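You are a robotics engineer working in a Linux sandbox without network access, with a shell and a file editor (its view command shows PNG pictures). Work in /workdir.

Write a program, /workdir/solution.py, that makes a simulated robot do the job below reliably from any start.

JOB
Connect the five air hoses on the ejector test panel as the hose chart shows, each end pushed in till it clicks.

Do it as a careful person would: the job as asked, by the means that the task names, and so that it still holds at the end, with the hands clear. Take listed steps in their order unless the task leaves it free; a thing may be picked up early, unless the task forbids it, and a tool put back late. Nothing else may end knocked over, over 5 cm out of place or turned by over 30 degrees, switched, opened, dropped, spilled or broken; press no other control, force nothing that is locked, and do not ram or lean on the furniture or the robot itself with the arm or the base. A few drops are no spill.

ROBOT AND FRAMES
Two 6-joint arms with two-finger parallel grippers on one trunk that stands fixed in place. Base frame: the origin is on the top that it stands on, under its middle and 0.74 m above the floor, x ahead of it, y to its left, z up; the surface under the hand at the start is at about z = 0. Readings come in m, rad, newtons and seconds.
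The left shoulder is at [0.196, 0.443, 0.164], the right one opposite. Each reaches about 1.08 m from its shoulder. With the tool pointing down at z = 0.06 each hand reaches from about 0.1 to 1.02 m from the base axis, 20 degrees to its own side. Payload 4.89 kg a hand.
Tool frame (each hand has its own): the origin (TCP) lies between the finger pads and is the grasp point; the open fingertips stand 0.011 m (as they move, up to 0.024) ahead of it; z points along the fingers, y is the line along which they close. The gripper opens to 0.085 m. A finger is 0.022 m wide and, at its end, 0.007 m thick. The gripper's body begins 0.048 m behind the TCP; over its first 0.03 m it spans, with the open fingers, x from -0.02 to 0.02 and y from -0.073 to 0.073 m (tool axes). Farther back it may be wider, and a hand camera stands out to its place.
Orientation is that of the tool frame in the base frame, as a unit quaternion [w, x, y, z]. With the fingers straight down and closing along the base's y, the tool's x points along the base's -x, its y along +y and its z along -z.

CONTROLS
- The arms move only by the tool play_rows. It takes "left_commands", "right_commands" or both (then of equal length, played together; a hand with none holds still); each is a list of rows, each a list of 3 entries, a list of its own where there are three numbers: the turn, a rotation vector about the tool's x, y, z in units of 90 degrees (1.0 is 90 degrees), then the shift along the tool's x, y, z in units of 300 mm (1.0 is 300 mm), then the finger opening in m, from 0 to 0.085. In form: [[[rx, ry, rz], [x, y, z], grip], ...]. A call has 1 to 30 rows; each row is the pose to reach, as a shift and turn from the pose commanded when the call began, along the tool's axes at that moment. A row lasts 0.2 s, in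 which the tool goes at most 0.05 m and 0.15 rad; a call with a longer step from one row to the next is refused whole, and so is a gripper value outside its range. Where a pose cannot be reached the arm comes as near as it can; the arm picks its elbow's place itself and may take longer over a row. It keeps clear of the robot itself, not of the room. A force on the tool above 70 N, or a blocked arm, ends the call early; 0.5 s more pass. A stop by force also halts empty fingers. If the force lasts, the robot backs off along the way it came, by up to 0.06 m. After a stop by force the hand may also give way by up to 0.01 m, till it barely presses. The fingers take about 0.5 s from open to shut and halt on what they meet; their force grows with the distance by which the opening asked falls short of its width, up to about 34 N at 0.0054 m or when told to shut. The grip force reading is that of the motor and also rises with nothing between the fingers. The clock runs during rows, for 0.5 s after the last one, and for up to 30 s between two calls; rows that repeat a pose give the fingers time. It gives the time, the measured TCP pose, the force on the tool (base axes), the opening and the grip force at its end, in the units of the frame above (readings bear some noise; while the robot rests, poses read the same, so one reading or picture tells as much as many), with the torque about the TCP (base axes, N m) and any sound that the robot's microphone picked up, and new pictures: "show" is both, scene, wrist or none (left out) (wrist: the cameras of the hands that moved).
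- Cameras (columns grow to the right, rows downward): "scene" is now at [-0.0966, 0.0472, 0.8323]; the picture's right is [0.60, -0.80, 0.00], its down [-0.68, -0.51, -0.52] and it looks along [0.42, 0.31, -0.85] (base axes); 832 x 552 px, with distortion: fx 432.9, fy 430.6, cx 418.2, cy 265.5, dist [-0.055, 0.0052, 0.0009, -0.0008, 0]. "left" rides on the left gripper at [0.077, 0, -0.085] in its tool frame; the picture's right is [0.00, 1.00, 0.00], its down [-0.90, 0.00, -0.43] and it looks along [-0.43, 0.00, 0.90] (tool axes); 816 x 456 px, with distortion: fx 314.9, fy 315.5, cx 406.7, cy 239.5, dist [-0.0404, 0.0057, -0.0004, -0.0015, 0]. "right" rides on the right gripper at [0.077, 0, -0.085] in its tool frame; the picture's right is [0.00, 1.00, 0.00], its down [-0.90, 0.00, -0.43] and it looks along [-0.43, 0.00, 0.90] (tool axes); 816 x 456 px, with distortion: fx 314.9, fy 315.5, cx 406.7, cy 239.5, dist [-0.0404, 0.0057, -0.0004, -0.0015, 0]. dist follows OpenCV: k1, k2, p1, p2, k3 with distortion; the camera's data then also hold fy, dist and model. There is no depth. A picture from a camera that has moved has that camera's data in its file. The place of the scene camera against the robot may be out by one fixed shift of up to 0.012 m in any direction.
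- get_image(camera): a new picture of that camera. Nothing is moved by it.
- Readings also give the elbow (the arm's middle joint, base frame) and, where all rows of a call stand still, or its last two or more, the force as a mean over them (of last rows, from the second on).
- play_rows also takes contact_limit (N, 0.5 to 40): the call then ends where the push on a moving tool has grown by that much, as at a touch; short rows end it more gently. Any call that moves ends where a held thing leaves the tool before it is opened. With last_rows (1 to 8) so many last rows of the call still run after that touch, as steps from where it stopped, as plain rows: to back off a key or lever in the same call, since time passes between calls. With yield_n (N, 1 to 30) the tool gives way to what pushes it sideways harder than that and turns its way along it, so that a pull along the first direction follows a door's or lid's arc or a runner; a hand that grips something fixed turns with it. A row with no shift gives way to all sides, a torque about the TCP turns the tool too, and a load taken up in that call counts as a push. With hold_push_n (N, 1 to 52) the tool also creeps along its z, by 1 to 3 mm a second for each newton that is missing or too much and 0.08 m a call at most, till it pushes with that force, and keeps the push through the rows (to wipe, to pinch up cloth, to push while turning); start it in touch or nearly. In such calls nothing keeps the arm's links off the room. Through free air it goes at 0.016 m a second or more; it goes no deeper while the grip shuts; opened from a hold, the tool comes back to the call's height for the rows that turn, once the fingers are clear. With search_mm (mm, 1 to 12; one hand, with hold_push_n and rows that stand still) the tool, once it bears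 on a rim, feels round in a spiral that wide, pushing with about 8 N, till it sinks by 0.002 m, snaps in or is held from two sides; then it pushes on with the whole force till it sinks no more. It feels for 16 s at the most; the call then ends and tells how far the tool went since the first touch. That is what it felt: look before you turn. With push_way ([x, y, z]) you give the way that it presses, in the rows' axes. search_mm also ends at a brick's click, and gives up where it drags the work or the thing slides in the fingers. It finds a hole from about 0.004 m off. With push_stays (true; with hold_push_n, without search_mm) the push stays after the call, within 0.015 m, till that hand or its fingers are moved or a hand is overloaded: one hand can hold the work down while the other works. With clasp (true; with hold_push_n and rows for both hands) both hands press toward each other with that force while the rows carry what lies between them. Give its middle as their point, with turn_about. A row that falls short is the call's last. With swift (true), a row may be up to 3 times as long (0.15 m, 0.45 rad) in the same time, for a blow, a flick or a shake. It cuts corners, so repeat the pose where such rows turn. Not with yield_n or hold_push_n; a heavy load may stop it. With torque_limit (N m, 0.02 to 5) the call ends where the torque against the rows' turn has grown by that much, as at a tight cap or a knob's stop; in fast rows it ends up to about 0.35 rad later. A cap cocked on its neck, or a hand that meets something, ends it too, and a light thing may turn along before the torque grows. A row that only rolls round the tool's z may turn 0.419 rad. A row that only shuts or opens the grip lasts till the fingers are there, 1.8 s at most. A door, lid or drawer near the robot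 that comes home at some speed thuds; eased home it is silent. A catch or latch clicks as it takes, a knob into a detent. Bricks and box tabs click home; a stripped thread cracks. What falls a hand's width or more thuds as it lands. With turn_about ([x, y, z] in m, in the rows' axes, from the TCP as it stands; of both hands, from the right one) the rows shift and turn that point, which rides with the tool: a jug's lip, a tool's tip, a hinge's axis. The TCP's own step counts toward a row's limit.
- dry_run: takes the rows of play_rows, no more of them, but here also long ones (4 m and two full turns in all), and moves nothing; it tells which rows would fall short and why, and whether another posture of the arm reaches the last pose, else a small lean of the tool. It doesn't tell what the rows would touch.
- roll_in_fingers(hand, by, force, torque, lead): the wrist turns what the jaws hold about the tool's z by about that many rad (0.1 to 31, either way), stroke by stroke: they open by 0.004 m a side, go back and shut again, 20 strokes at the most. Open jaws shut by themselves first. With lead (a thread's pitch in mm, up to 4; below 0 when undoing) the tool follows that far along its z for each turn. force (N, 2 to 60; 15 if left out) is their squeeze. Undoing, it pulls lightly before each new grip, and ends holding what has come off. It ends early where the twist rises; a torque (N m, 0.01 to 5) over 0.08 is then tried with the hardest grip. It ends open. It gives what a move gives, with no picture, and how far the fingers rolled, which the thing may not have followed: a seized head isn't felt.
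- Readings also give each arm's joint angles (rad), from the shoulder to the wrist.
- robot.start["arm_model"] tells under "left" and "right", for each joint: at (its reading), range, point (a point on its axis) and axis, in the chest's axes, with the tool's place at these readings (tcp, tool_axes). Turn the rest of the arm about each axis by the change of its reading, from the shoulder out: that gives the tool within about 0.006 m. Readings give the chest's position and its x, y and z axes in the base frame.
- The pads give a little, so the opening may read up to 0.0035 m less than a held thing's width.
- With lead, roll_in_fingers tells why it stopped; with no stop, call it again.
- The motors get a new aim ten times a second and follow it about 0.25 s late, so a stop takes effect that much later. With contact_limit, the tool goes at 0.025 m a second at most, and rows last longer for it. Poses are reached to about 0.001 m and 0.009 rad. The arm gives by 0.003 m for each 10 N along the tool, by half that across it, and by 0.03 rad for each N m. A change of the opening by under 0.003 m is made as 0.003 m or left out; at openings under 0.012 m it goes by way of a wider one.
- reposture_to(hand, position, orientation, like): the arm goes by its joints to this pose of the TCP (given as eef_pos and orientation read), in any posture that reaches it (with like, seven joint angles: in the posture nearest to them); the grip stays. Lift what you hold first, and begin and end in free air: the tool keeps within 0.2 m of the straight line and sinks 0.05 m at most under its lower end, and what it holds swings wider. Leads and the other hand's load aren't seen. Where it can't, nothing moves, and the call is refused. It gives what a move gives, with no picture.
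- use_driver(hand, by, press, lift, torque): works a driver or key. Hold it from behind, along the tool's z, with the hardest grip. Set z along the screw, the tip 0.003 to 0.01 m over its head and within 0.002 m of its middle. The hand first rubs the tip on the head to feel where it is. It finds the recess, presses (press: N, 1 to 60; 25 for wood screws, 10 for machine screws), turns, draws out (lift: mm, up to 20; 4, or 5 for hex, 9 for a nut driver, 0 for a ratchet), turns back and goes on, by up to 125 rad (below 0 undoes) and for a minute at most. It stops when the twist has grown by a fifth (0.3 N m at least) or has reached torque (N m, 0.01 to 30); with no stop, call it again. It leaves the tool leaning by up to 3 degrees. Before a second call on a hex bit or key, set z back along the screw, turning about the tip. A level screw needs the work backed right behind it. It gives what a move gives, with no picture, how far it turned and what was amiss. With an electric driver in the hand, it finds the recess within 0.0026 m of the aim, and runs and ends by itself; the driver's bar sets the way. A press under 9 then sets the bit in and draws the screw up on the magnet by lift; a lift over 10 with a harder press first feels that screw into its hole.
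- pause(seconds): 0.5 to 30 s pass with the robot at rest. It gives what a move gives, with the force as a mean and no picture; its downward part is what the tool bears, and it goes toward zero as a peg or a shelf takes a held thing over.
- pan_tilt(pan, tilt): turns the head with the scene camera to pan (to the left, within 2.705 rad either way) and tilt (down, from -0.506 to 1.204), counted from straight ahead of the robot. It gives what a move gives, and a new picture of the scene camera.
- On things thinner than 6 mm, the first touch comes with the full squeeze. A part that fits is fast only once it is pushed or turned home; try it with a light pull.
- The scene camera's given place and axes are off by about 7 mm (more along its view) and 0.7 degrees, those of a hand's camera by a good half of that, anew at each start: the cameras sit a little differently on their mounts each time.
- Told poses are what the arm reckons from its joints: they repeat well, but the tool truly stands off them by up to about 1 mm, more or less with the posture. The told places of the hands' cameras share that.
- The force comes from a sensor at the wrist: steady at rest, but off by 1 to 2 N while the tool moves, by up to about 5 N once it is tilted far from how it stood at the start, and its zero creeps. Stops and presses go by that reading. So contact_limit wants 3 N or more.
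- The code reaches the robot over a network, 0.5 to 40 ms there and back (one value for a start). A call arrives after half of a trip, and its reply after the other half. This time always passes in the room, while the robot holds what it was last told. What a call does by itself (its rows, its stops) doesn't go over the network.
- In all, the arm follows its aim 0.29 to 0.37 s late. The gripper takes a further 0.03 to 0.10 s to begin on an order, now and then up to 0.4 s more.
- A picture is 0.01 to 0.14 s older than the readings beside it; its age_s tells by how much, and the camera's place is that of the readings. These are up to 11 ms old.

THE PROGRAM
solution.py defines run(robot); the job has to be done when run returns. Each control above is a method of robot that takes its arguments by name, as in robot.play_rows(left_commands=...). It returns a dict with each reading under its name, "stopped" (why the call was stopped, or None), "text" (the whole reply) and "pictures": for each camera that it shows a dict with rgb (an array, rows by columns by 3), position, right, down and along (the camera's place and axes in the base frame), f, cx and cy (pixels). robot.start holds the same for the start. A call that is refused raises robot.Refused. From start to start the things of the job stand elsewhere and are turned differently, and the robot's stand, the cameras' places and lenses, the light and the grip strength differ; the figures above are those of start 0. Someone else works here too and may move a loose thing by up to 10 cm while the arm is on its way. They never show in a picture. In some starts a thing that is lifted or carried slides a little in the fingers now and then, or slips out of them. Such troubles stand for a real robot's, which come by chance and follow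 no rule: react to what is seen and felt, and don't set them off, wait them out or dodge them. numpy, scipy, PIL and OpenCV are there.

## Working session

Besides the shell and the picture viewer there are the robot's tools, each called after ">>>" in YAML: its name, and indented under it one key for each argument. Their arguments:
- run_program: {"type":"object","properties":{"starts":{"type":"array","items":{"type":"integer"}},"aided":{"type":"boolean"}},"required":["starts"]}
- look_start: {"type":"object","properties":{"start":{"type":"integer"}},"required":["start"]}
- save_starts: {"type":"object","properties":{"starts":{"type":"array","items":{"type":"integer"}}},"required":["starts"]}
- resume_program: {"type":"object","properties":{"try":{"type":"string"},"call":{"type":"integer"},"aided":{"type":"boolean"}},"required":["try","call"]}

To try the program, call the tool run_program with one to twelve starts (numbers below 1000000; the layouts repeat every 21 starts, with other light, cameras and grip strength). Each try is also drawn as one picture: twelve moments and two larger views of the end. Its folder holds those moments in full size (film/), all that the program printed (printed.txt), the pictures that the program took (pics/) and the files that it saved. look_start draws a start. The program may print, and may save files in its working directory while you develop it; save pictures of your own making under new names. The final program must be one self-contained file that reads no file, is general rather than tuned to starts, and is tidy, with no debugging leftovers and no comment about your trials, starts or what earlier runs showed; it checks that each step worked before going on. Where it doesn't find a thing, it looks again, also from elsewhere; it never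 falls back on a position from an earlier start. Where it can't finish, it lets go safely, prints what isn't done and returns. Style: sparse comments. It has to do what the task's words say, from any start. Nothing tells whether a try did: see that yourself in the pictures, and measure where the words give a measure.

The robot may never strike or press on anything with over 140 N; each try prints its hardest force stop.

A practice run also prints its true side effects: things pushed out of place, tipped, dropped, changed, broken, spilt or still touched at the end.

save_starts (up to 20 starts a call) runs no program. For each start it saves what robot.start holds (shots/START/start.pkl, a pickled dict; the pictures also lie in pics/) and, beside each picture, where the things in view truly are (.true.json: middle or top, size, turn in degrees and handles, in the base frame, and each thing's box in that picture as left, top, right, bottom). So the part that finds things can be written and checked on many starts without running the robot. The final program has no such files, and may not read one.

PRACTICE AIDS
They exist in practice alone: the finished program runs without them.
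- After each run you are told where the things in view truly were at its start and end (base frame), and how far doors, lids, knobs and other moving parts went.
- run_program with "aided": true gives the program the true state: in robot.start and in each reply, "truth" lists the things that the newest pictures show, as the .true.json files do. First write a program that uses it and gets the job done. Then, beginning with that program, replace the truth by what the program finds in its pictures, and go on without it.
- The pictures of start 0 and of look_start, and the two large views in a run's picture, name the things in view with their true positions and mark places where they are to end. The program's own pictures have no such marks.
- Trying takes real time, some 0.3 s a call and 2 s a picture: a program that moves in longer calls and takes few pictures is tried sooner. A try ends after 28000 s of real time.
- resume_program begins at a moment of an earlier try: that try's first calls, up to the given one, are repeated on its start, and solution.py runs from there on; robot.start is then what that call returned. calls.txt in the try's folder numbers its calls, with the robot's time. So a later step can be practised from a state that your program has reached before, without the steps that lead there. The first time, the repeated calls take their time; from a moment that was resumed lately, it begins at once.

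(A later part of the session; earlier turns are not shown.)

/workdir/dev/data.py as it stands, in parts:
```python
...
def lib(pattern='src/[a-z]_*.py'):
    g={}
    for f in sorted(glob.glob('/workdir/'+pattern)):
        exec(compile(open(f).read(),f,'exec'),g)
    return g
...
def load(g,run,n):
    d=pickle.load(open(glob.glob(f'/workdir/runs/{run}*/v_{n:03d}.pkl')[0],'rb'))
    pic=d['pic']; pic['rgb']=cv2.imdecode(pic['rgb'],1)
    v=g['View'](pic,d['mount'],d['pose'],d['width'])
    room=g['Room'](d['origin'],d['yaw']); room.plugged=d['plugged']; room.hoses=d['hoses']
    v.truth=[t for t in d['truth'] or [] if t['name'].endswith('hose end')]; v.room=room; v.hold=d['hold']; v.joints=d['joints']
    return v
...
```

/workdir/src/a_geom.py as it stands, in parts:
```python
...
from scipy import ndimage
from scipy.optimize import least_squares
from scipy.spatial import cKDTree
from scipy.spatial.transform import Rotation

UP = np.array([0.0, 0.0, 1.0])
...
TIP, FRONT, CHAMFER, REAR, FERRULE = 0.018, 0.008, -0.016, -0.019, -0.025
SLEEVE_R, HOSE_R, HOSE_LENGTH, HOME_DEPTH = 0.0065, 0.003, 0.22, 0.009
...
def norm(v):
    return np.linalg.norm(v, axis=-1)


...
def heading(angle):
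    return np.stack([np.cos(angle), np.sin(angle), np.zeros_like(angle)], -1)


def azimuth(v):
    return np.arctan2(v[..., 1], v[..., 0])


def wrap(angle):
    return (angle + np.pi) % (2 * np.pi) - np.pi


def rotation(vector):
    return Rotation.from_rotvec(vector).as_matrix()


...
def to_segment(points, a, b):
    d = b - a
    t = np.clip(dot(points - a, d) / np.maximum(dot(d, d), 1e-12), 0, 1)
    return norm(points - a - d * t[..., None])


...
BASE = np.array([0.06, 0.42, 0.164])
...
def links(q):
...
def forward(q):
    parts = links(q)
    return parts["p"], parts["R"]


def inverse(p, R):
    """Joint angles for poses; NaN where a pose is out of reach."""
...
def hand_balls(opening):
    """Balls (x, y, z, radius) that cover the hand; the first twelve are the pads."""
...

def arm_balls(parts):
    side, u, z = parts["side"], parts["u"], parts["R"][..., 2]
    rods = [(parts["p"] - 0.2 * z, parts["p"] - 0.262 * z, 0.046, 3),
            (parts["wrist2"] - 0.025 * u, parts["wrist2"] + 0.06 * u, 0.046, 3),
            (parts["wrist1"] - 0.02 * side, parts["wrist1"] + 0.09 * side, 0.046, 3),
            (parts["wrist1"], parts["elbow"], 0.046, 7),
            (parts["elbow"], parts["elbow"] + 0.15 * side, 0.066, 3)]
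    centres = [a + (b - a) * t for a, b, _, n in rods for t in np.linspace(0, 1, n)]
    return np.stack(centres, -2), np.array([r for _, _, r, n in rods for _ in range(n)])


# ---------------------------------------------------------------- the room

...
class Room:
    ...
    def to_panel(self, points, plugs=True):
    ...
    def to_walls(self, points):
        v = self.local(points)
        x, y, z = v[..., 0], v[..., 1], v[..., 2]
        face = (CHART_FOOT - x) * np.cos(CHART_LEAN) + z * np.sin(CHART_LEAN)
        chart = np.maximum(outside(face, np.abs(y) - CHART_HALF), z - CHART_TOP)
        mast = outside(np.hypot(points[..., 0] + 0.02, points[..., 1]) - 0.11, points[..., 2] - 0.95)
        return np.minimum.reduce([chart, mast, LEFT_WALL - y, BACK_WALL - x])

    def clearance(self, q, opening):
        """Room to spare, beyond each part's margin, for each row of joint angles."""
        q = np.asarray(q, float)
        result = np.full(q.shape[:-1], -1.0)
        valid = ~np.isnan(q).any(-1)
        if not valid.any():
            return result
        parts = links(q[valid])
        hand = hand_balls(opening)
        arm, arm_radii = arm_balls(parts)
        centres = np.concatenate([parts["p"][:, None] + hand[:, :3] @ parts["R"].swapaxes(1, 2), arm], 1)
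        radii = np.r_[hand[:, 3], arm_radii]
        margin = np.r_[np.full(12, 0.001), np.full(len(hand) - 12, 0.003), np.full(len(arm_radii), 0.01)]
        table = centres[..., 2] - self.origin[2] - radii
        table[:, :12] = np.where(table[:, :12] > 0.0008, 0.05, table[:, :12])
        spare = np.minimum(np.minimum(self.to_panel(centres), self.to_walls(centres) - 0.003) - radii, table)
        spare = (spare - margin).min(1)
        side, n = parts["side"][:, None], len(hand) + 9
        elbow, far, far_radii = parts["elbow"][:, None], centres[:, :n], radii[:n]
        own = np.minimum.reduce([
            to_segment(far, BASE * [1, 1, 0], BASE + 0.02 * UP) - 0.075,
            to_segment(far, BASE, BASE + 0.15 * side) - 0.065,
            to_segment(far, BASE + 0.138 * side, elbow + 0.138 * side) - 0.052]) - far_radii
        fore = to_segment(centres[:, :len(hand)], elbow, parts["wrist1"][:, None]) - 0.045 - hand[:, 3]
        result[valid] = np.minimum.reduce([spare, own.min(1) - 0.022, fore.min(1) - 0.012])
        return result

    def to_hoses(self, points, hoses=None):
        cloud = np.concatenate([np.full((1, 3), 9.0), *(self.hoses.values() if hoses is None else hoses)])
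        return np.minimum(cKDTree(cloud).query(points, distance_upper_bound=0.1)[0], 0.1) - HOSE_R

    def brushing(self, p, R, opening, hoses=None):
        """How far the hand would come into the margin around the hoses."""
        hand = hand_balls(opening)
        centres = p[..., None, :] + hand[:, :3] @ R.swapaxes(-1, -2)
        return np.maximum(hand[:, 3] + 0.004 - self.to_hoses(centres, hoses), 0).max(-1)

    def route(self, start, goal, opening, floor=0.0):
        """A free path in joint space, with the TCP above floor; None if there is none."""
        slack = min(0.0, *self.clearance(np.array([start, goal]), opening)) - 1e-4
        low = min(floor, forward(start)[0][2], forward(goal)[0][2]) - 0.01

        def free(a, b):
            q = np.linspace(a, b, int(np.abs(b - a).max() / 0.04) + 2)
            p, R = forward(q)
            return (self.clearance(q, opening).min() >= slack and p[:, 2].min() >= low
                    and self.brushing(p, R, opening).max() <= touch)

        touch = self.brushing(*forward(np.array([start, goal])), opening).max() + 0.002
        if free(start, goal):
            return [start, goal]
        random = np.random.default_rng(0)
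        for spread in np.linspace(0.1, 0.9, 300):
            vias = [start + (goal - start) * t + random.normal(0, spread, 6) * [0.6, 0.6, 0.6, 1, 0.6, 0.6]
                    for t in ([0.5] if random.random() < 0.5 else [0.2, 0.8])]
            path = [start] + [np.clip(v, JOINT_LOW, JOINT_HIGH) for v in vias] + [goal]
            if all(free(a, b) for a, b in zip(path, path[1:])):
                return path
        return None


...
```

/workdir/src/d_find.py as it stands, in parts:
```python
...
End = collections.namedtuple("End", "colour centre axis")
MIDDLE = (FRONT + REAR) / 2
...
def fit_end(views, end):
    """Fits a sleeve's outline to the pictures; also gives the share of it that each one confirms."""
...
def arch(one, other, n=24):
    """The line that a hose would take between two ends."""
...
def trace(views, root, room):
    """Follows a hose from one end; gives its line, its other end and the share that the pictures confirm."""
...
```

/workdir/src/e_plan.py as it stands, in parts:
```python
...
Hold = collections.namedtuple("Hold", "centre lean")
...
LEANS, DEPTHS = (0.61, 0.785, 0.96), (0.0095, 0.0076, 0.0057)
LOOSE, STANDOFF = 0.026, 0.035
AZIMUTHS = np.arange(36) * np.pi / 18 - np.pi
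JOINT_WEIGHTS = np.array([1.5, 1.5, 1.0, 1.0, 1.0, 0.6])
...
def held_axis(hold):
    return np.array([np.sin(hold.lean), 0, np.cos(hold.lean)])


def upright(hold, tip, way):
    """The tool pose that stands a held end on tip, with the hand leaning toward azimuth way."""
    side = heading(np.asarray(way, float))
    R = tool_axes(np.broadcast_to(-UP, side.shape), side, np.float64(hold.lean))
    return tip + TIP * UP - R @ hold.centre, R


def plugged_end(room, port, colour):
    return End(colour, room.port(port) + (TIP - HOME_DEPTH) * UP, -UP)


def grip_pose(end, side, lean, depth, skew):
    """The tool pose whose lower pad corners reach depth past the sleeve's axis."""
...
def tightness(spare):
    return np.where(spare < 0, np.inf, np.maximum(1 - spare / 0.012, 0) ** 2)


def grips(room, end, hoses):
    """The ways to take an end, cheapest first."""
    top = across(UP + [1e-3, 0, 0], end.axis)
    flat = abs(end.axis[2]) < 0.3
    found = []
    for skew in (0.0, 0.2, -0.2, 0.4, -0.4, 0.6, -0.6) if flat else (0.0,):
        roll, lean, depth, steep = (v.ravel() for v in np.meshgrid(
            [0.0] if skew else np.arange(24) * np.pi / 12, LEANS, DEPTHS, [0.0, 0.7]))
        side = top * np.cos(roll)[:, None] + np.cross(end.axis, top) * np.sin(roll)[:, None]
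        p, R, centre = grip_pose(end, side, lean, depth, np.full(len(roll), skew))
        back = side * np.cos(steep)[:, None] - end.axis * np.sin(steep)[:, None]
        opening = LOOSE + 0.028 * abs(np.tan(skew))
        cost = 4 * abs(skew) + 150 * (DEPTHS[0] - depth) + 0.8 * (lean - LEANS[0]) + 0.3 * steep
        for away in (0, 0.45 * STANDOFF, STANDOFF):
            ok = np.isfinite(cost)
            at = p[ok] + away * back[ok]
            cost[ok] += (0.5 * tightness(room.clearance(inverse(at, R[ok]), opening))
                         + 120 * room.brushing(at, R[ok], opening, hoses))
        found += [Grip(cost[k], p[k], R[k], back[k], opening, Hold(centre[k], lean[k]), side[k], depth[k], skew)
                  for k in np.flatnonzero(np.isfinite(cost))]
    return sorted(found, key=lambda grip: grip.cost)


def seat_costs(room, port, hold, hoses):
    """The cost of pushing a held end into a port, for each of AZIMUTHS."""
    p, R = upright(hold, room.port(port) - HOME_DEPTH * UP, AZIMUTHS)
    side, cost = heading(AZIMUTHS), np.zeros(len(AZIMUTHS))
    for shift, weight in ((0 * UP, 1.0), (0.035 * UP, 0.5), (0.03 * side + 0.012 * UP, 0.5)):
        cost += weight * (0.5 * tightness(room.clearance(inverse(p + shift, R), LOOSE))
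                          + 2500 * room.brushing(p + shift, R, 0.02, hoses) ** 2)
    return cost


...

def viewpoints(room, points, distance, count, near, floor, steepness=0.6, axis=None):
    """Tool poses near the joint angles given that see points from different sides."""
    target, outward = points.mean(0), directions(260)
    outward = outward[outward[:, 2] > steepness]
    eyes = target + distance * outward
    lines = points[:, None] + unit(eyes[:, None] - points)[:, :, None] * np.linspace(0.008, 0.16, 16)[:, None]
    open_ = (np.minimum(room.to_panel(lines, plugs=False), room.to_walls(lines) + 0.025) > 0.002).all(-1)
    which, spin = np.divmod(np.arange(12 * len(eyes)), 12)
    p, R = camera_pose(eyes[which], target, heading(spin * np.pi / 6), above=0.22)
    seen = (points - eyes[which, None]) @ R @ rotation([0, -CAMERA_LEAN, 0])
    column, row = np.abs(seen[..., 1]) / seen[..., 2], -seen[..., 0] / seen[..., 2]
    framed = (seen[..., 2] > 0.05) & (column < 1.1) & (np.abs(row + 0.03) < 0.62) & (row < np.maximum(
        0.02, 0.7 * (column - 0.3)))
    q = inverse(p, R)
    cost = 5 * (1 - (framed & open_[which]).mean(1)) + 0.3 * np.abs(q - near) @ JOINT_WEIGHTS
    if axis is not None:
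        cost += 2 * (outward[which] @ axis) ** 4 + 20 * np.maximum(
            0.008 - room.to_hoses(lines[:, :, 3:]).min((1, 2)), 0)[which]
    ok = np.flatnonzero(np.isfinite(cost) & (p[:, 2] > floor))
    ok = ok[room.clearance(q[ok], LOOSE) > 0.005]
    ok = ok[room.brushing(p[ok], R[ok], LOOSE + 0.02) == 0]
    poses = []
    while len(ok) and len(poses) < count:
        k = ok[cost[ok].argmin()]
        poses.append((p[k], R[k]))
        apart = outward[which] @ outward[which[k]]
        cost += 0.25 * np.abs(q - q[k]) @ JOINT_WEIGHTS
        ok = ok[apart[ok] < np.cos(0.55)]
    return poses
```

```bash
cd /workdir; for k in $(seq 0 20); do echo -n "$k: "; grep RESULT runs/01[012]_start$k/printed.txt | sed 's/.*\] \[/[/' | cut -c1-18 | tr '\n' ' '; done; echo; python - <<'EOF'
import pickle,glob
f=sorted(glob.glob('/workdir/shots/*/start.pkl'))
s=pickle.load(open(f[0],'rb'))
for j in s['arm_model']['left']['joints'] if 'joints' in s['arm_model']['left'] else s['arm_model']['left']: print(j)
for x in f:
    s=pickle.load(open(x,'rb')); print(x.split('/')[-2], s['left_eef_pos'], s['left_joint angles'], s['chest position'])
EOF
grep -A12 "plan second 0.2678" runs/015_start3/printed.txt | cut -c1-200
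```

```text
0: [0.3702 0.4524 0.0 1: [0.3694 0.4026 0.0 2: [ 3.711e-01  4.029 3: [3.698e-01 4.033e- 4: [ 3.703e-01  4.037 5: [0.369  0.3523 0.0 6: [0.3702 0.4025 0.0 7: [ 0.3688  0.3525 - 8: [ 0.3694  0.4034 - 9: [3.702e-01 4.031e- 10: [0.3712 0.4032 0.  11: [ 3.702e-01  4.020 12: [3.699e-01 4.013e- 13: [ 0.3708  0.4017 - 14: [0.3695 0.4525 0.0 15: [ 0.3189  0.4538 - 16: [ 0.3695  0.403  - 17: [ 3.695e-01  3.519 18: [3.696e-01 4.035e- 19: [ 3.690e-01  3.516 20: [ 3.202e-01  4.530 
at
range
point
axis
slides
tcp
tool_axes
0 [0.1534, 0.6679, 0.3261] [-1.74, -0.651, 0.0, 2.053, 1.4, 1.571, -1.742] [-0.0001, 0.0, 0.1642]
1 [0.1407, 0.6584, 0.3634] [-1.806, -0.668, 0.0, 1.96, 1.29, 1.571, -1.806] [0.0, 0.0001, 0.1639]
10 [0.148, 0.6645, 0.3639] [-1.768, -0.648, 0.0, 1.953, 1.307, 1.571, -1.765] [0.0001, -0.0001, 0.164]
11 [0.1485, 0.6641, 0.2982] [-1.765, -0.681, 0.0, 2.135, 1.457, 1.573, -1.765] [0.0001, -0.0001, 0.164]
12 [0.1512, 0.6659, 0.3226] [-1.754, -0.663, 0.0, 2.066, 1.405, 1.571, -1.754] [-0.0001, 0.0, 0.1639]
13 [0.1626, 0.6762, 0.2702] [-1.698, -0.632, 0.0, 2.189, 1.557, 1.569, -1.698] [-0.0, -0.0, 0.1639]
14 [0.139, 0.6583, 0.324] [-1.815, -0.696, 0.0, 2.072, 1.375, 1.569, -1.815] [0.0001, -0.0001, 0.164]
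15 [0.3843, 0.4672, 0.2903] [-0.564, -0.471, 0.0, 2.07, 1.6, 1.573, -0.562] [0.0, -0.0, 0.1639]
16 [0.1587, 0.6723, 0.3077] [-1.716, -0.641, 0.0, 2.096, 1.456, 1.571, -1.716] [0.0, 0.0001, 0.164]
17 [0.2688, 0.6594, 0.2714] [-1.288, -0.497, 0.0, 2.131, 1.632, 1.571, -1.29] [-0.0, -0.0, 0.164]
18 [0.1374, 0.657, 0.3031] [-1.82, -0.71, 0.0, 2.129, 1.419, 1.573, -1.82] [0.0001, 0.0002, 0.1639]
19 [0.1483, 0.6636, 0.2928] [-1.765, -0.681, 0.0, 2.147, 1.464, 1.573, -1.766] [-0.0001, -0.0, 0.164]
2 [0.155, 0.6697, 0.2743] [-1.733, -0.661, 0.0, 2.19, 1.531, 1.569, -1.733] [0.0001, 0.0, 0.1639]
20 [0.1643, 0.6775, 0.2966] [-1.689, -0.621, 0.0, 2.119, 1.497, 1.571, -1.689] [-0.0002, 0.0001, 0.164]
21 [0.1445, 0.6615, 0.3036] [-1.785, -0.689, 0.0, 2.122, 1.433, 1.571, -1.782] [0.0001, -0.0, 0.1639]
22 [0.161, 0.6743, 0.3519] [-1.705, -0.613, 0.0, 1.972, 1.358, 1.571, -1.705] [-0.0, -0.0001, 0.1641]
3 [0.141, 0.6594, 0.3062] [-1.803, -0.698, 0.0, 2.119, 1.421, 1.571, -1.803] [0.0002, 0.0, 0.1641]
4 [0.1717, 0.6859, 0.3117] [-1.656, -0.586, 0.0, 2.066, 1.48, 1.571, -1.655] [-0.0002, -0.0001, 0.164]
42 [0.4001, 0.4422, 0.2603] [-0.468, -0.426, 0.0, 2.122, 1.696, 1.573, -0.469] [0.0003, -0.0001, 0.1641]
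5 [0.1475, 0.6633, 0.3245] [-1.77, -0.672, 0.0, 2.063, 1.391, 1.571, -1.77] [0.0, -0.0001, 0.1639]
6 [0.4034, 0.4443, 0.3283] [-0.469, -0.422, 0.0, 1.946, 1.524, 1.573, -0.469] [-0.0001, -0.0, 0.164]
7 [0.1419, 0.6594, 0.3453] [-1.799, -0.675, 0.0, 2.009, 1.332, 1.571, -1.798] [0.0, -0.0002, 0.164]
8 [0.2437, 0.6398, 0.2775] [-1.361, -0.597, 0.0, 2.157, 1.56, 1.571, -1.361] [-0.0001, 0.0, 0.1639]
9 [0.1627, 0.6766, 0.3606] [-1.696, -0.602, 0.0, 1.946, 1.347, 1.571, -1.695] [0.0001, 0.0001, 0.1641]
[85 160s p26]   plan second 0.2678 (-0.2697, -0.1533)
[85 160s p26]   grip 0.0037 [0.2284 0.6032 0.0409] lean 0.6100 depth 0.0095 skew 0.0000 roll [-0.1288  0.8354  0.5343] back [-0.1288  0.8354  0.5343]
[87 164s p27]   standoff [0.2286 0.602  0.0181] [-0.0809  0.526  -0.8466] (0.9259, 0.9818, 0.0182) err [-4.4  2.   2.1] yaw 99/-102.0 tilt 32.2/32
the yellow end has moved
[87 164s p27] SETBACK the yellow end has moved
[87 164s p27]    rise 1 25 0.0000
[89 167s p27] STEP yellow 1B LEFT BACK True
[96 183s p30]   traced 1.0000 [0.2322 0.6035 0.0162] [-0.0924  0.539  -0.8372] err [-0.8  3.5  0.2] yaw 100/-102.0 tilt 33.2/32
[96 183s p30]   plan second 1.7700 (-0.2503, -0.1680)
[100 188s p32]   refine [0.2317 0.6016 0.0153] [-0.0821  0.5286 -0.8449] (0.9444, 0.9259) err [-1.3  1.6 -0.7] yaw 99/-102.0 tilt 32.3/32
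[100 188s p32]   plan second 1.8146 (-0.2541, -0.1522)
[100 188s p32]   grip 0.0400 [0.2315 0.6029 0.038 ] lean 0.6100 depth 0.0095 skew 0.0000 roll [-0.1278  0.8352  0.535 ] back [-0.1278  0.8352  0.535 ]
[102 191s p33]   standoff [0.232  0.6019 0.0157] [-0.076   0.5369 -0.8402] (0.8148, 0.9259, 0.9636) err [-1.   1.9 -0.3] yaw 98/-102.0 tilt 32.8/32
```

```bash
cd /workdir; python - <<'EOF'
s=open('src/a_geom.py').read()
s=s.replace("from scipy.optimize import least_squares\n","from scipy.optimize import least_squares\nfrom scipy.sparse import coo_matrix\nfrom scipy.sparse.csgraph import dijkstra\n")
a=s.index('def arm_balls'); b=s.index('# ---------------------------------------------------------------- the room')
s=s[:a]+'''def body_balls(parts, opening):
    """Centres and radii of balls over the hand, then the wrist (nine), then the rest of the arm."""
    side, u, z, elbow = parts["side"], parts["u"], parts["R"][..., 2], parts["elbow"]
    rods = [(parts["p"] - 0.2 * z, parts["p"] - 0.262 * z, 0.046, 3),
            (parts["wrist2"] - 0.025 * u, parts["wrist2"] + 0.06 * u, 0.046, 3),
            (parts["wrist1"] - 0.02 * side, parts["wrist1"] + 0.09 * side, 0.046, 3),
            (parts["wrist1"], elbow, 0.046, 7), (elbow, elbow + 0.15 * side, 0.066, 3)]
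    hand = hand_balls(opening)
    arm = np.stack([a + (b - a) * t for a, b, _, n in rods for t in np.linspace(0, 1, n)], -2)
    return (np.concatenate([parts["p"][..., None, :] + hand[:, :3] @ parts["R"].swapaxes(-1, -2), arm], -2),
            np.r_[hand[:, 3], [r for _, _, r, n in rods for _ in range(n)]])


def to_upper_arm(points, parts):
    """Distance from the base, the shoulder and the upper arm."""
    side, elbow = parts["side"][..., None, :], parts["elbow"][..., None, :]
    return np.minimum(np.minimum(to_segment(points, BASE + 0.138 * side, elbow + 0.138 * side) - 0.052,
                                 to_segment(points, BASE, BASE + 0.15 * side) - 0.065),
                      to_segment(points, BASE * [1, 1, 0], BASE + 0.02 * UP) - 0.075)


'''+s[b:]
a=s.index('        hand = hand_balls(opening)\n        arm, arm_radii'); b=s.index('    def to_hoses')
s=s[:a]+'''        centres, radii = body_balls(parts, opening)
        n = len(hand_balls(opening))
        margin = np.r_[np.full(12, 0.001), np.full(n - 12, 0.003), np.full(len(radii) - n, 0.01)]
        table = centres[..., 2] - self.origin[2] - radii
        table[:, :12] = np.where(table[:, :12] > 0.0008, 0.05, table[:, :12])
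        spare = np.minimum(np.minimum(self.to_panel(centres), self.to_walls(centres) - 0.003) - radii, table)
        own = to_upper_arm(centres[:, :n + 9], parts) - radii[:n + 9]
        fore = to_segment(centres[:, :n], parts["elbow"][:, None], parts["wrist1"][:, None]) - 0.045 - radii[:n]
        result[valid] = np.minimum.reduce([(spare - margin).min(1), own.min(1) - 0.022, fore.min(1) - 0.012])
        return result

'''+s[b:]
a=s.index('    def brushing'); b=s.index('    def route')
s=s[:a]+'''    def brushing(self, q, opening, hoses=None, shoulder=True):
        """How far the arm would come into the margin around the hoses."""
        parts = links(np.nan_to_num(q))
        centres, radii = body_balls(parts, opening)
        depth = (radii[:-10] + 0.004 - self.to_hoses(centres[..., :-10, :], hoses)).max(-1)
        if shoulder:
            depth = np.maximum(depth, 0.5 * (0.065 - self.to_hoses(BASE + 0.15 * parts["side"], hoses)))
        return np.maximum(depth, 0)

'''+s[b:]
s=s.replace('''            p, R = forward(q)
            return (self.clearance(q, opening).min() >= slack and p[:, 2].min() >= low
                    and self.brushing(p, R, opening).max() <= touch)

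        touch = self.brushing(*forward(np.array([start, goal])), opening).max() + 0.002
''','''            return (forward(q)[0][:, 2].min() >= low and self.clearance(q, opening).min() >= slack
                    and self.brushing(q, opening, shoulder=False).max() <= touch)

        touch = self.brushing(np.array([start, goal]), opening, shoulder=False).max() + 0.002
''')
open('src/a_geom.py','w').write(s)

s=open('src/e_plan.py').read()
s=s.replace('''            at = p[ok] + away * back[ok]
            cost[ok] += (0.5 * tightness(room.clearance(inverse(at, R[ok]), opening))
                         + 120 * room.brushing(at, R[ok], opening, hoses))''','''            q = inverse(p[ok] + away * back[ok], R[ok])
            cost[ok] += 0.5 * tightness(room.clearance(q, opening)) + 120 * room.brushing(q, opening, hoses)''')
a=s.index('def seat_costs'); b=s.index('def viewpoints')
s=s[:a]+'''def posture_cost(room, q, opening, hoses):
    return 0.5 * tightness(room.clearance(q, opening)) + 2500 * room.brushing(q, opening, hoses) ** 2


def seat_costs(room, port, hold, hoses):
    """The cost of pushing a held end into a port, for each of AZIMUTHS."""
    p, R = upright(hold, room.port(port) - HOME_DEPTH * UP, AZIMUTHS)
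    return sum(weight * posture_cost(room, inverse(p + shift, R), LOOSE - 0.002, hoses) for shift, weight in (
        (0 * UP, 1.0), (0.03 * UP, 0.3), (0.06 * UP, 0.2), (0.03 * heading(AZIMUTHS) + 0.012 * UP, 0.5)))


def fence(room, root, tips, hoses):
    """How nearly a hose that arches from root to each of tips meets other hoses."""
    spokes = root + (tips - root)[..., None, :] * np.linspace(0.15, 1, 12)[:, None]
    flat = [points[points[:, 2] > 0.05] * [1, 1, 0] for points in hoses]
    return np.maximum(1 - room.to_hoses(spokes * [1, 1, 0], flat).min(-1) / 0.025, 0)


class Carry:
    """A map of the ways in which an upright end, whose fellow sits in first, can be brought over port."""

    def __init__(self, room, first, port, lean):
        self.room, self.pivot = room, room.port(first)
        self.hoses = [points for name, points in room.hoses.items() if name != first]
        hold = Hold(grip_pose(End("", 0 * UP, -UP), [1.0, 0, 0], lean, DEPTHS[0], 0.0)[2], lean)
        offset = (room.port(port) - self.pivot)[:2]
        out, radius, way = np.meshgrid(azimuth(offset) + AZIMUTHS, norm(offset) + [-0.03, 0, 0.025, 0.05], AZIMUTHS,
                                       indexing="ij")
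        tips = self.pivot * [1, 1, 0] + radius[..., None] * heading(out) + 0.085 * UP
        q = inverse(*upright(hold, tips, way))
        inward = np.abs(wrap(way - out))
        cost = (np.where(inward > 2.7, np.inf, 3 * np.maximum(inward - 1.6, 0) ** 2)
                + 8 * fence(room, self.pivot, tips[:, :, :1], self.hoses)
                + 800 * np.maximum(0.012 - room.to_panel(tips), 0))
        ok = np.isfinite(cost + q[..., 0])
        cost[ok] += posture_cost(room, q[ok], 0.014, self.hoses)
        cost[~ok] = np.inf
        # The swing round the pivot is unrolled to three quarters of a turn each way.
        steps = np.arange(-27, 28)
        nodes = np.arange(len(steps) * cost[0].size).reshape(len(steps), *cost[0].shape)
        cost, self.q = cost[(steps + 18) % 36].ravel(), q[(steps + 18) % 36].reshape(-1, 6)
        self.out = np.repeat(azimuth(offset) + steps * np.pi / 18, nodes[0].size)
        edges = []
        for step in list(itertools.product((1, 0, -1), repeat=3))[:13]:
            a, b = (v[max(step[0], 0):, max(step[1], 0):4 + min(step[1], 0)].ravel()
                    for v in (nodes, np.roll(nodes, step, (0, 1, 2))))
            weight = norm(np.array(step)) * (0.03 + 0.08 * (cost[a] + cost[b]))
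            edges.append(np.c_[a, b, weight][(weight < np.inf) & (np.abs(self.q[a] - self.q[b]).max(1) < 0.6)])
        a, b, weight = np.vstack(edges).T
        graph = coo_matrix((weight, (a.astype(int), b.astype(int))), (len(cost), len(cost)))
        seat = seat_costs(room, port, hold, self.hoses) + cost[nodes[27, 1]] * 0.5
        self.goals = nodes[27, 1][seat < np.inf]
        self.costs, self.toward = dijkstra(graph, False, self.goals, True)
        self.costs += seat[seat < np.inf, None]

    def entries(self, end, grip):
        """A few good (cost, joint angles after the lift, goal, node) for a grip."""
        q, out = inverse(grip.p + 0.02 * UP, grip.R), azimuth(end.centre - self.pivot)
        nodes = np.flatnonzero((np.abs(wrap(self.out - out)) < 0.4) & np.isfinite(self.costs).any(0))
        if np.isnan(q).any() or not len(nodes):
            return []
        # A hose stays free of twist if its end turns twice as far as it swings.
        turn = (self.q[self.goals] - q) @ [-1, 0, 0, 0, 0, 1]
        swing = self.out[self.goals, None] - self.out[nodes] + wrap(self.out[nodes] - out)
        costs = (self.costs[:, nodes] + 0.12 * (turn[:, None] - 2 * swing) ** 2
                 + 0.25 * (np.abs(self.q[nodes] - q) ** 1.5) @ JOINT_WEIGHTS)
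        return [(costs[:, k].min(), q, costs[:, k].argmin(), nodes[k]) for k in np.argsort(costs.min(0))[:18:6]]

    def lift_cost(self, q, node, hold):
        path = np.linspace(q, self.q[node], 12)
        p, R = forward(path)
        tips, ferrules = (p + R @ (hold.centre + s * held_axis(hold)) for s in (TIP, FERRULE))
        span = norm(ferrules - self.pivot - 0.034 * UP)
        return (posture_cost(self.room, path[1:], 0.014, self.hoses).max()
                + 300 * np.maximum(0.003 - np.minimum(self.room.to_panel(tips), tips[:, 2]), 0).max()
                + 300 * max(span.max() - max(span[0], 0.19), 0))

    def path(self, q, goal, node):
        nodes = [node]
        while nodes[-1] != self.goals[goal]:
            nodes.append(self.toward[goal, nodes[-1]])
        return list(zip(*forward(np.vstack([np.linspace(q, self.q[node], 12)[:-1], self.q[nodes]]))))


def plan_second(room, end, carries, hoses, shunned=(), tries=40):
    """The cheapest (cost, grip, path) that brings a free end over its port, or None."""
    options, seen = [], set()
    for grip in grips(room, end, hoses):
        kind = (*np.round(grip.roll, 2), grip.hold.lean, grip.skew)
        if grip.hold.lean in carries and kind not in seen and len(seen) < tries:
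            seen.add(kind)
            extra = grip.cost + 1.5 * sum(grip.roll @ roll > 0.85 for roll in shunned)
            options += [(cost + extra, grip, *rest) for cost, *rest in carries[grip.hold.lean].entries(end, grip)]
    best = (np.inf,)
    for cost, grip, q, goal, node in sorted(options, key=lambda option: option[0])[:tries]:
        if cost < best[0]:
            cost += carries[grip.hold.lean].lift_cost(q, node, grip.hold)
        if cost < best[0]:
            best = (cost, grip, carries[grip.hold.lean].path(q, goal, node))
    return best if best[0] < np.inf else None


def hanging_end(root, out):
    """Where the free end comes to rest when the other one stands upright as root."""
    way = heading(np.float64(out))
    return End(root.colour, root.centre * [1, 1, 0] + 0.168 * way + 0.019 * UP, 0.5 * way - 0.866 * UP)


def hanging_hose(root, out):
    free = hanging_end(root, out)
    return np.vstack([arch(root, free, 60), free.centre + np.outer([REAR, MIDDLE, FRONT], free.axis)])


def landing_costs(room, colour, first, port):
    """For each of AZIMUTHS, the cost of going on from a hose that hangs that way out of first."""
    root, carries = plugged_end(room, first, colour), {LEANS[0]: Carry(room, first, port, LEANS[0])}
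    others, costs = carries[LEANS[0]].hoses, []
    sweep = links(np.linspace([-1.7, 0, 2, 2, 1.6, 0], [0.4, 0, 2, 2, 1.6, 0], 8))
    for out in AZIMUTHS:
        free, hose = hanging_end(root, out), hanging_hose(root, out)
        cost = (2 * np.clip(1 - room.to_panel(hose[-12:] + 0.01 * UP).min() / 0.02, 0, 1.5)
                + 2 * np.clip(1 - room.to_walls(hose).min() / 0.04, 0, 2)
                + 2 * np.clip(0.3 - to_upper_arm(hose[20:], sweep).min() / 0.04, 0, 2)
                + 6 * fence(room, root.centre, free.centre, others))
        plan = plan_second(room, free, carries, others + [hose[:45]], tries=5) if cost < 7 else None
        costs.append(cost + 0.7 * min(plan[0] if plan else 10, 10))
    return ndimage.gaussian_filter1d(np.array(costs), 1.2, mode="wrap")


def plan_first(room, colour, landings, hold, flop):
    """The cheapest (cost, port, hand azimuth) for a first end whose hose flops by flop from straight ahead."""
    options, outs = [], AZIMUTHS + np.pi + flop
    for port, landing in landings.items():
        root = plugged_end(room, port, colour)
        cost = (seat_costs(room, port, hold, list(room.hoses.values()))
                + np.interp(outs, AZIMUTHS, landing, period=2 * np.pi))
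        hose = (hanging_hose(root, 0)[20::6] - root.centre) @ rotation(np.outer(outs, UP)).swapaxes(1, 2) + root.centre
        for height in (0, 0.1, 0.2):
            q = inverse(*upright(hold, room.port(port) + height * UP, AZIMUTHS))
            cost += (posture_cost(room, q, 0.014, list(room.hoses.values()))
                     + 1.5 * np.clip(1 - to_upper_arm(hose + height * UP, links(np.nan_to_num(q))).min(1) / 0.04, 0, 2))
        options.append((cost.min(), port, AZIMUTHS[cost.argmin()]))
    return min(options) if min(options)[0] < np.inf else None


'''+s[b:]
s=s.replace('''    ok = ok[room.brushing(p[ok], R[ok], LOOSE + 0.02) == 0]
''','''    ok = ok[room.brushing(q[ok], LOOSE + 0.02, shoulder=False) == 0]
    cost[ok] += 150 * room.brushing(q[ok], LOOSE)
''')
open('src/e_plan.py','w').write(s)
EOF
cat > dev/t12.py <<'EOF'
from data import *
import time
g=lib('src/[a-e]_*.py'); globals().update(g)
np.set_printoptions(precision=1,suppress=True,linewidth=250)
for run,ns,first,port,colour in [('015_start1',(16,17,18),'1B','LEFT BACK','yellow'),('015_start2',(85,86,87),'RIGHT OUT','2A','blue'),('015_start0',(28,29,30),'2B','RIGHT BACK','yellow'),('013',(40,41,42),'2B','RIGHT BACK','yellow')]:
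    vs=[load(g,run,n) for n in ns]; room=vs[0].room
    own,end,share=trace(vs,plugged_end(room,first,colour),room)
    e,sh=fit_end(vs,fit_end(vs,end)[0])
    t=time.process_time(); cs={l:Carry(room,first,port,l) for l in LEANS}; t1=time.process_time()
    pl=plan_second(room,e,cs,cs[LEANS[0]].hoses); t2=time.process_time()
    print(run,round(t1-t,2),round(t2-t1,2),pl and (pl[0],pl[1].cost,pl[1].roll,pl[1].hold.lean,len(pl[2])))
    if pl: print(np.array([[np.degrees(azimuth(p-room.port(first))),1000*norm((p-room.port(first))[:2]),np.degrees(azimuth(R[:,0]))] for p,R in pl[2][10:]]).T.round())
    t=time.process_time(); print(landing_costs(room,colour,first,port),time.process_time()-t)
hold=Hold(grip_pose(End('y',np.zeros(3),np.array([1.,0,0])),UP,0.61,0.0057,0.0)[2],0.61)
for P in ([0.37,0.403,0],[0.32,0.453,0]):
  room=Room(P)
  for colour,pairs in (('yellow',[('2B','RIGHT BACK'),('1B','LEFT BACK')]),('blue',[('2A','RIGHT OUT'),('1A','LEFT OUT')]),('black',[('P','AIR')])):
    L={a:landing_costs(room,colour,a,b) for pair in pairs for a,b in (pair,pair[::-1])}
    for pair in pairs:
        print(P,pair,' '.join('%d:%.1f/%s/%d'%(f,*(lambda r:(r[0],r[1][:1]+r[1][-1:],np.degrees(r[2])) if r else (99,'-',0))(plan_first(room,colour,{k:L[k] for k in pair},hold,np.radians(f)))) for f in range(-100,101,20)))
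    for a,b in pairs:
        room.plugged[a]=room.plugged[b]=colour; room.hoses[a]=arch(plugged_end(room,a,colour),plugged_end(room,b,colour),60)
EOF
cd dev; OMP_NUM_THREADS=1 python t12.py
```

```text
015_start1 0.34 0.02 (np.float64(0.5494832740608608), np.float64(0.007845313324621902), array([-0. ,  0.9,  0.4]), np.float64(0.61), 14)
[[107. 105.  96.  88.]
 [100.  94. 124. 124.]
 [ 91.  90.  90.  90.]]
[9.2 9.1 8.8 7.9 6.7 5.9 6.4 7.9 9.3 9.8 9.7 9.  7.2 4.6 2.7 1.8 1.4 1.3 1.9 3.9 6.1 6.5 5.4 4.2 2.7 1.3 0.6 0.6 0.8 1.3 1.7 2.5 4.2 6.5 8.3 9. ] 0.8794705299999999
015_start2 0.52 0.07 (np.float64(3.7604471133665145), np.float64(0.06609476497605563), array([0.1, 0.9, 0.5]), np.float64(0.61), 18)
[[ 59.  58.  58.  58.  67.  76.  86.  96.]
 [159. 159. 161. 164. 139. 114. 114. 112.]
 [-74. -50. -40. -30. -20. -10.   0.  -0.]]
[ 9.9  8.1  6.1  4.7  3.9  3.4  3.1  2.8  2.6  2.4  2.2  2.   1.8  1.7  1.6  1.5  1.5  1.5  1.5  1.5  1.6  2.   2.5  3.3  5.   7.3  9.7 11.7 13.2 13.9 14.2 14.2 13.6 12.8 12.1 11.2] 1.4720780890000005
015_start0 0.37 0.01 None
[9.2 9.1 8.5 6.9 4.7 2.9 2.1 1.7 1.3 0.9 0.8 1.4 2.7 3.4 2.8 1.7 1.  0.8 0.9 1.6 3.6 6.4 8.5 9.3 9.6 9.7 9.8 9.7 9.2 8.  6.7 6.1 6.6 7.8 8.8 9.2] 0.9333640800000005
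013 0.4 0.03 (np.float64(1.21601254604954), np.float64(0.15729745630265804), array([0.9, 0. , 0.5]), np.float64(0.61), 22)
[[   2.    0.  -10.  -20.  -30.  -40.  -50.  -60.  -61.  -71.  -81.  -91.]
 [ 128.  123.  123.  123.  123.  123.  123.  123.  123.  123.  123.  123.]
 [ -17.  -20.  -30.  -40.  -50.  -60.  -70.  -80.  -90. -100. -110. -120.]]
[ 9.2  9.1  8.5  6.9  4.7  2.9  2.1  1.6  1.2  0.8  0.8  1.4  2.6  3.3  2.6  1.5  0.9  0.7  0.8  1.6  3.6  6.4  8.6  9.8 10.9 12.5 13.9 14.5 13.5 11.5  9.8  8.9  8.8  8.9  9.1  9.2] 0.9551065899999998
[0.37, 0.403, 0] ('2B', 'RIGHT BACK') -100:0.8/2B/-90 -80:0.9/2B/-100 -60:1.1/RK/-120 -40:1.1/RK/-140 -20:1.8/RK/-140 0:3.2/RK/59 20:2.3/2B/49 40:0.9/2B/49 60:1.4/2B/0 80:0.7/2B/0 100:0.5/2B/-9
[0.37, 0.403, 0] ('1B', 'LEFT BACK') -100:0.6/1B/9 -80:0.6/1B/-9 -60:0.6/1B/-30 -40:0.6/1B/-49 -20:0.6/1B/-70 0:0.6/1B/-90 20:1.3/1B/-90 40:2.6/1B/-90 60:1.7/LK/130 80:1.0/LK/119 100:1.0/LK/110
[0.37, 0.403, 0] ('2A', 'RIGHT OUT') -100:0.8/2A/-70 -80:0.9/RT/-60 -60:0.9/RT/-80 -40:0.9/RT/-100 -20:0.9/RT/-120 0:2.0/RT/-130 20:1.5/2A/70 40:0.7/2A/59 60:0.7/2A/39 80:0.6/2A/59 100:0.5/2A/49
[0.37, 0.403, 0] ('1A', 'LEFT OUT') -100:0.7/1A/0 -80:0.7/1A/-20 -60:0.7/1A/-40 -40:0.7/1A/-60 -20:1.4/1A/-70 0:2.0/1A/-100 20:0.9/LT/119 40:0.9/LT/99 60:0.9/LT/80 80:1.0/LT/70 100:0.8/1A/70
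[0.37, 0.403, 0] ('P', 'AIR') -100:0.5/PP/-30 -80:0.5/PP/-49 -60:0.6/PP/-60 -40:1.3/PP/-70 -20:2.3/PP/-90 0:2.2/AR/110 20:1.4/AR/80 40:0.8/AR/70 60:0.9/AR/59 80:1.4/PP/49 100:0.8/AR/9
[0.32, 0.453, 0] ('2B', 'RIGHT BACK') -100:1.1/RK/-90 -80:1.1/RK/-110 -60:1.1/RK/-120 -40:3.3/RK/-120 -20:8.3/RK/-120 0:9.0/2B/-49 20:6.5/RK/39 40:3.8/RK/39 60:2.6/RK/39 80:2.2/RK/39 100:2.0/RK/39
[0.32, 0.453, 0] ('1B', 'LEFT BACK') -100:2.0/LK/-9 -80:2.2/1B/30 -60:2.5/1B/9 -40:2.2/1B/-20 -20:2.1/1B/-40 0:2.1/1B/-60 20:2.7/1B/-70 40:3.5/LK/140 60:1.2/LK/140 80:1.2/LK/119 100:1.2/LK/110
[0.32, 0.453, 0] ('2A', 'RIGHT OUT') -100:0.8/2A/-70 -80:1.0/RT/-70 -60:1.0/RT/-90 -40:1.0/RT/-110 -20:1.0/RT/-120 0:2.5/RT/-130 20:2.8/RT/49 40:2.3/RT/49 60:1.9/RT/49 80:1.0/2A/20 100:0.8/2A/9
[0.32, 0.453, 0] ('1A', 'LEFT OUT') -100:0.9/1A/-70 -80:1.0/1A/-60 -60:1.2/1A/-70 -40:3.1/1A/-80 -20:5.6/LT/150 0:5.1/LT/150 20:5.8/LT/150 40:6.4/LT/150 60:6.3/LT/150 80:5.2/1A/30 100:2.0/1A/30
[0.32, 0.453, 0] ('P', 'AIR') -100:3.3/AR/0 -80:3.3/AR/-20 -60:3.3/AR/-40 -40:3.3/AR/-60 -20:3.3/AR/-80 0:3.5/AR/-90 20:5.0/AR/80 40:3.4/AR/70 60:1.9/PP/59 80:0.8/AR/30 100:0.8/AR/9
```

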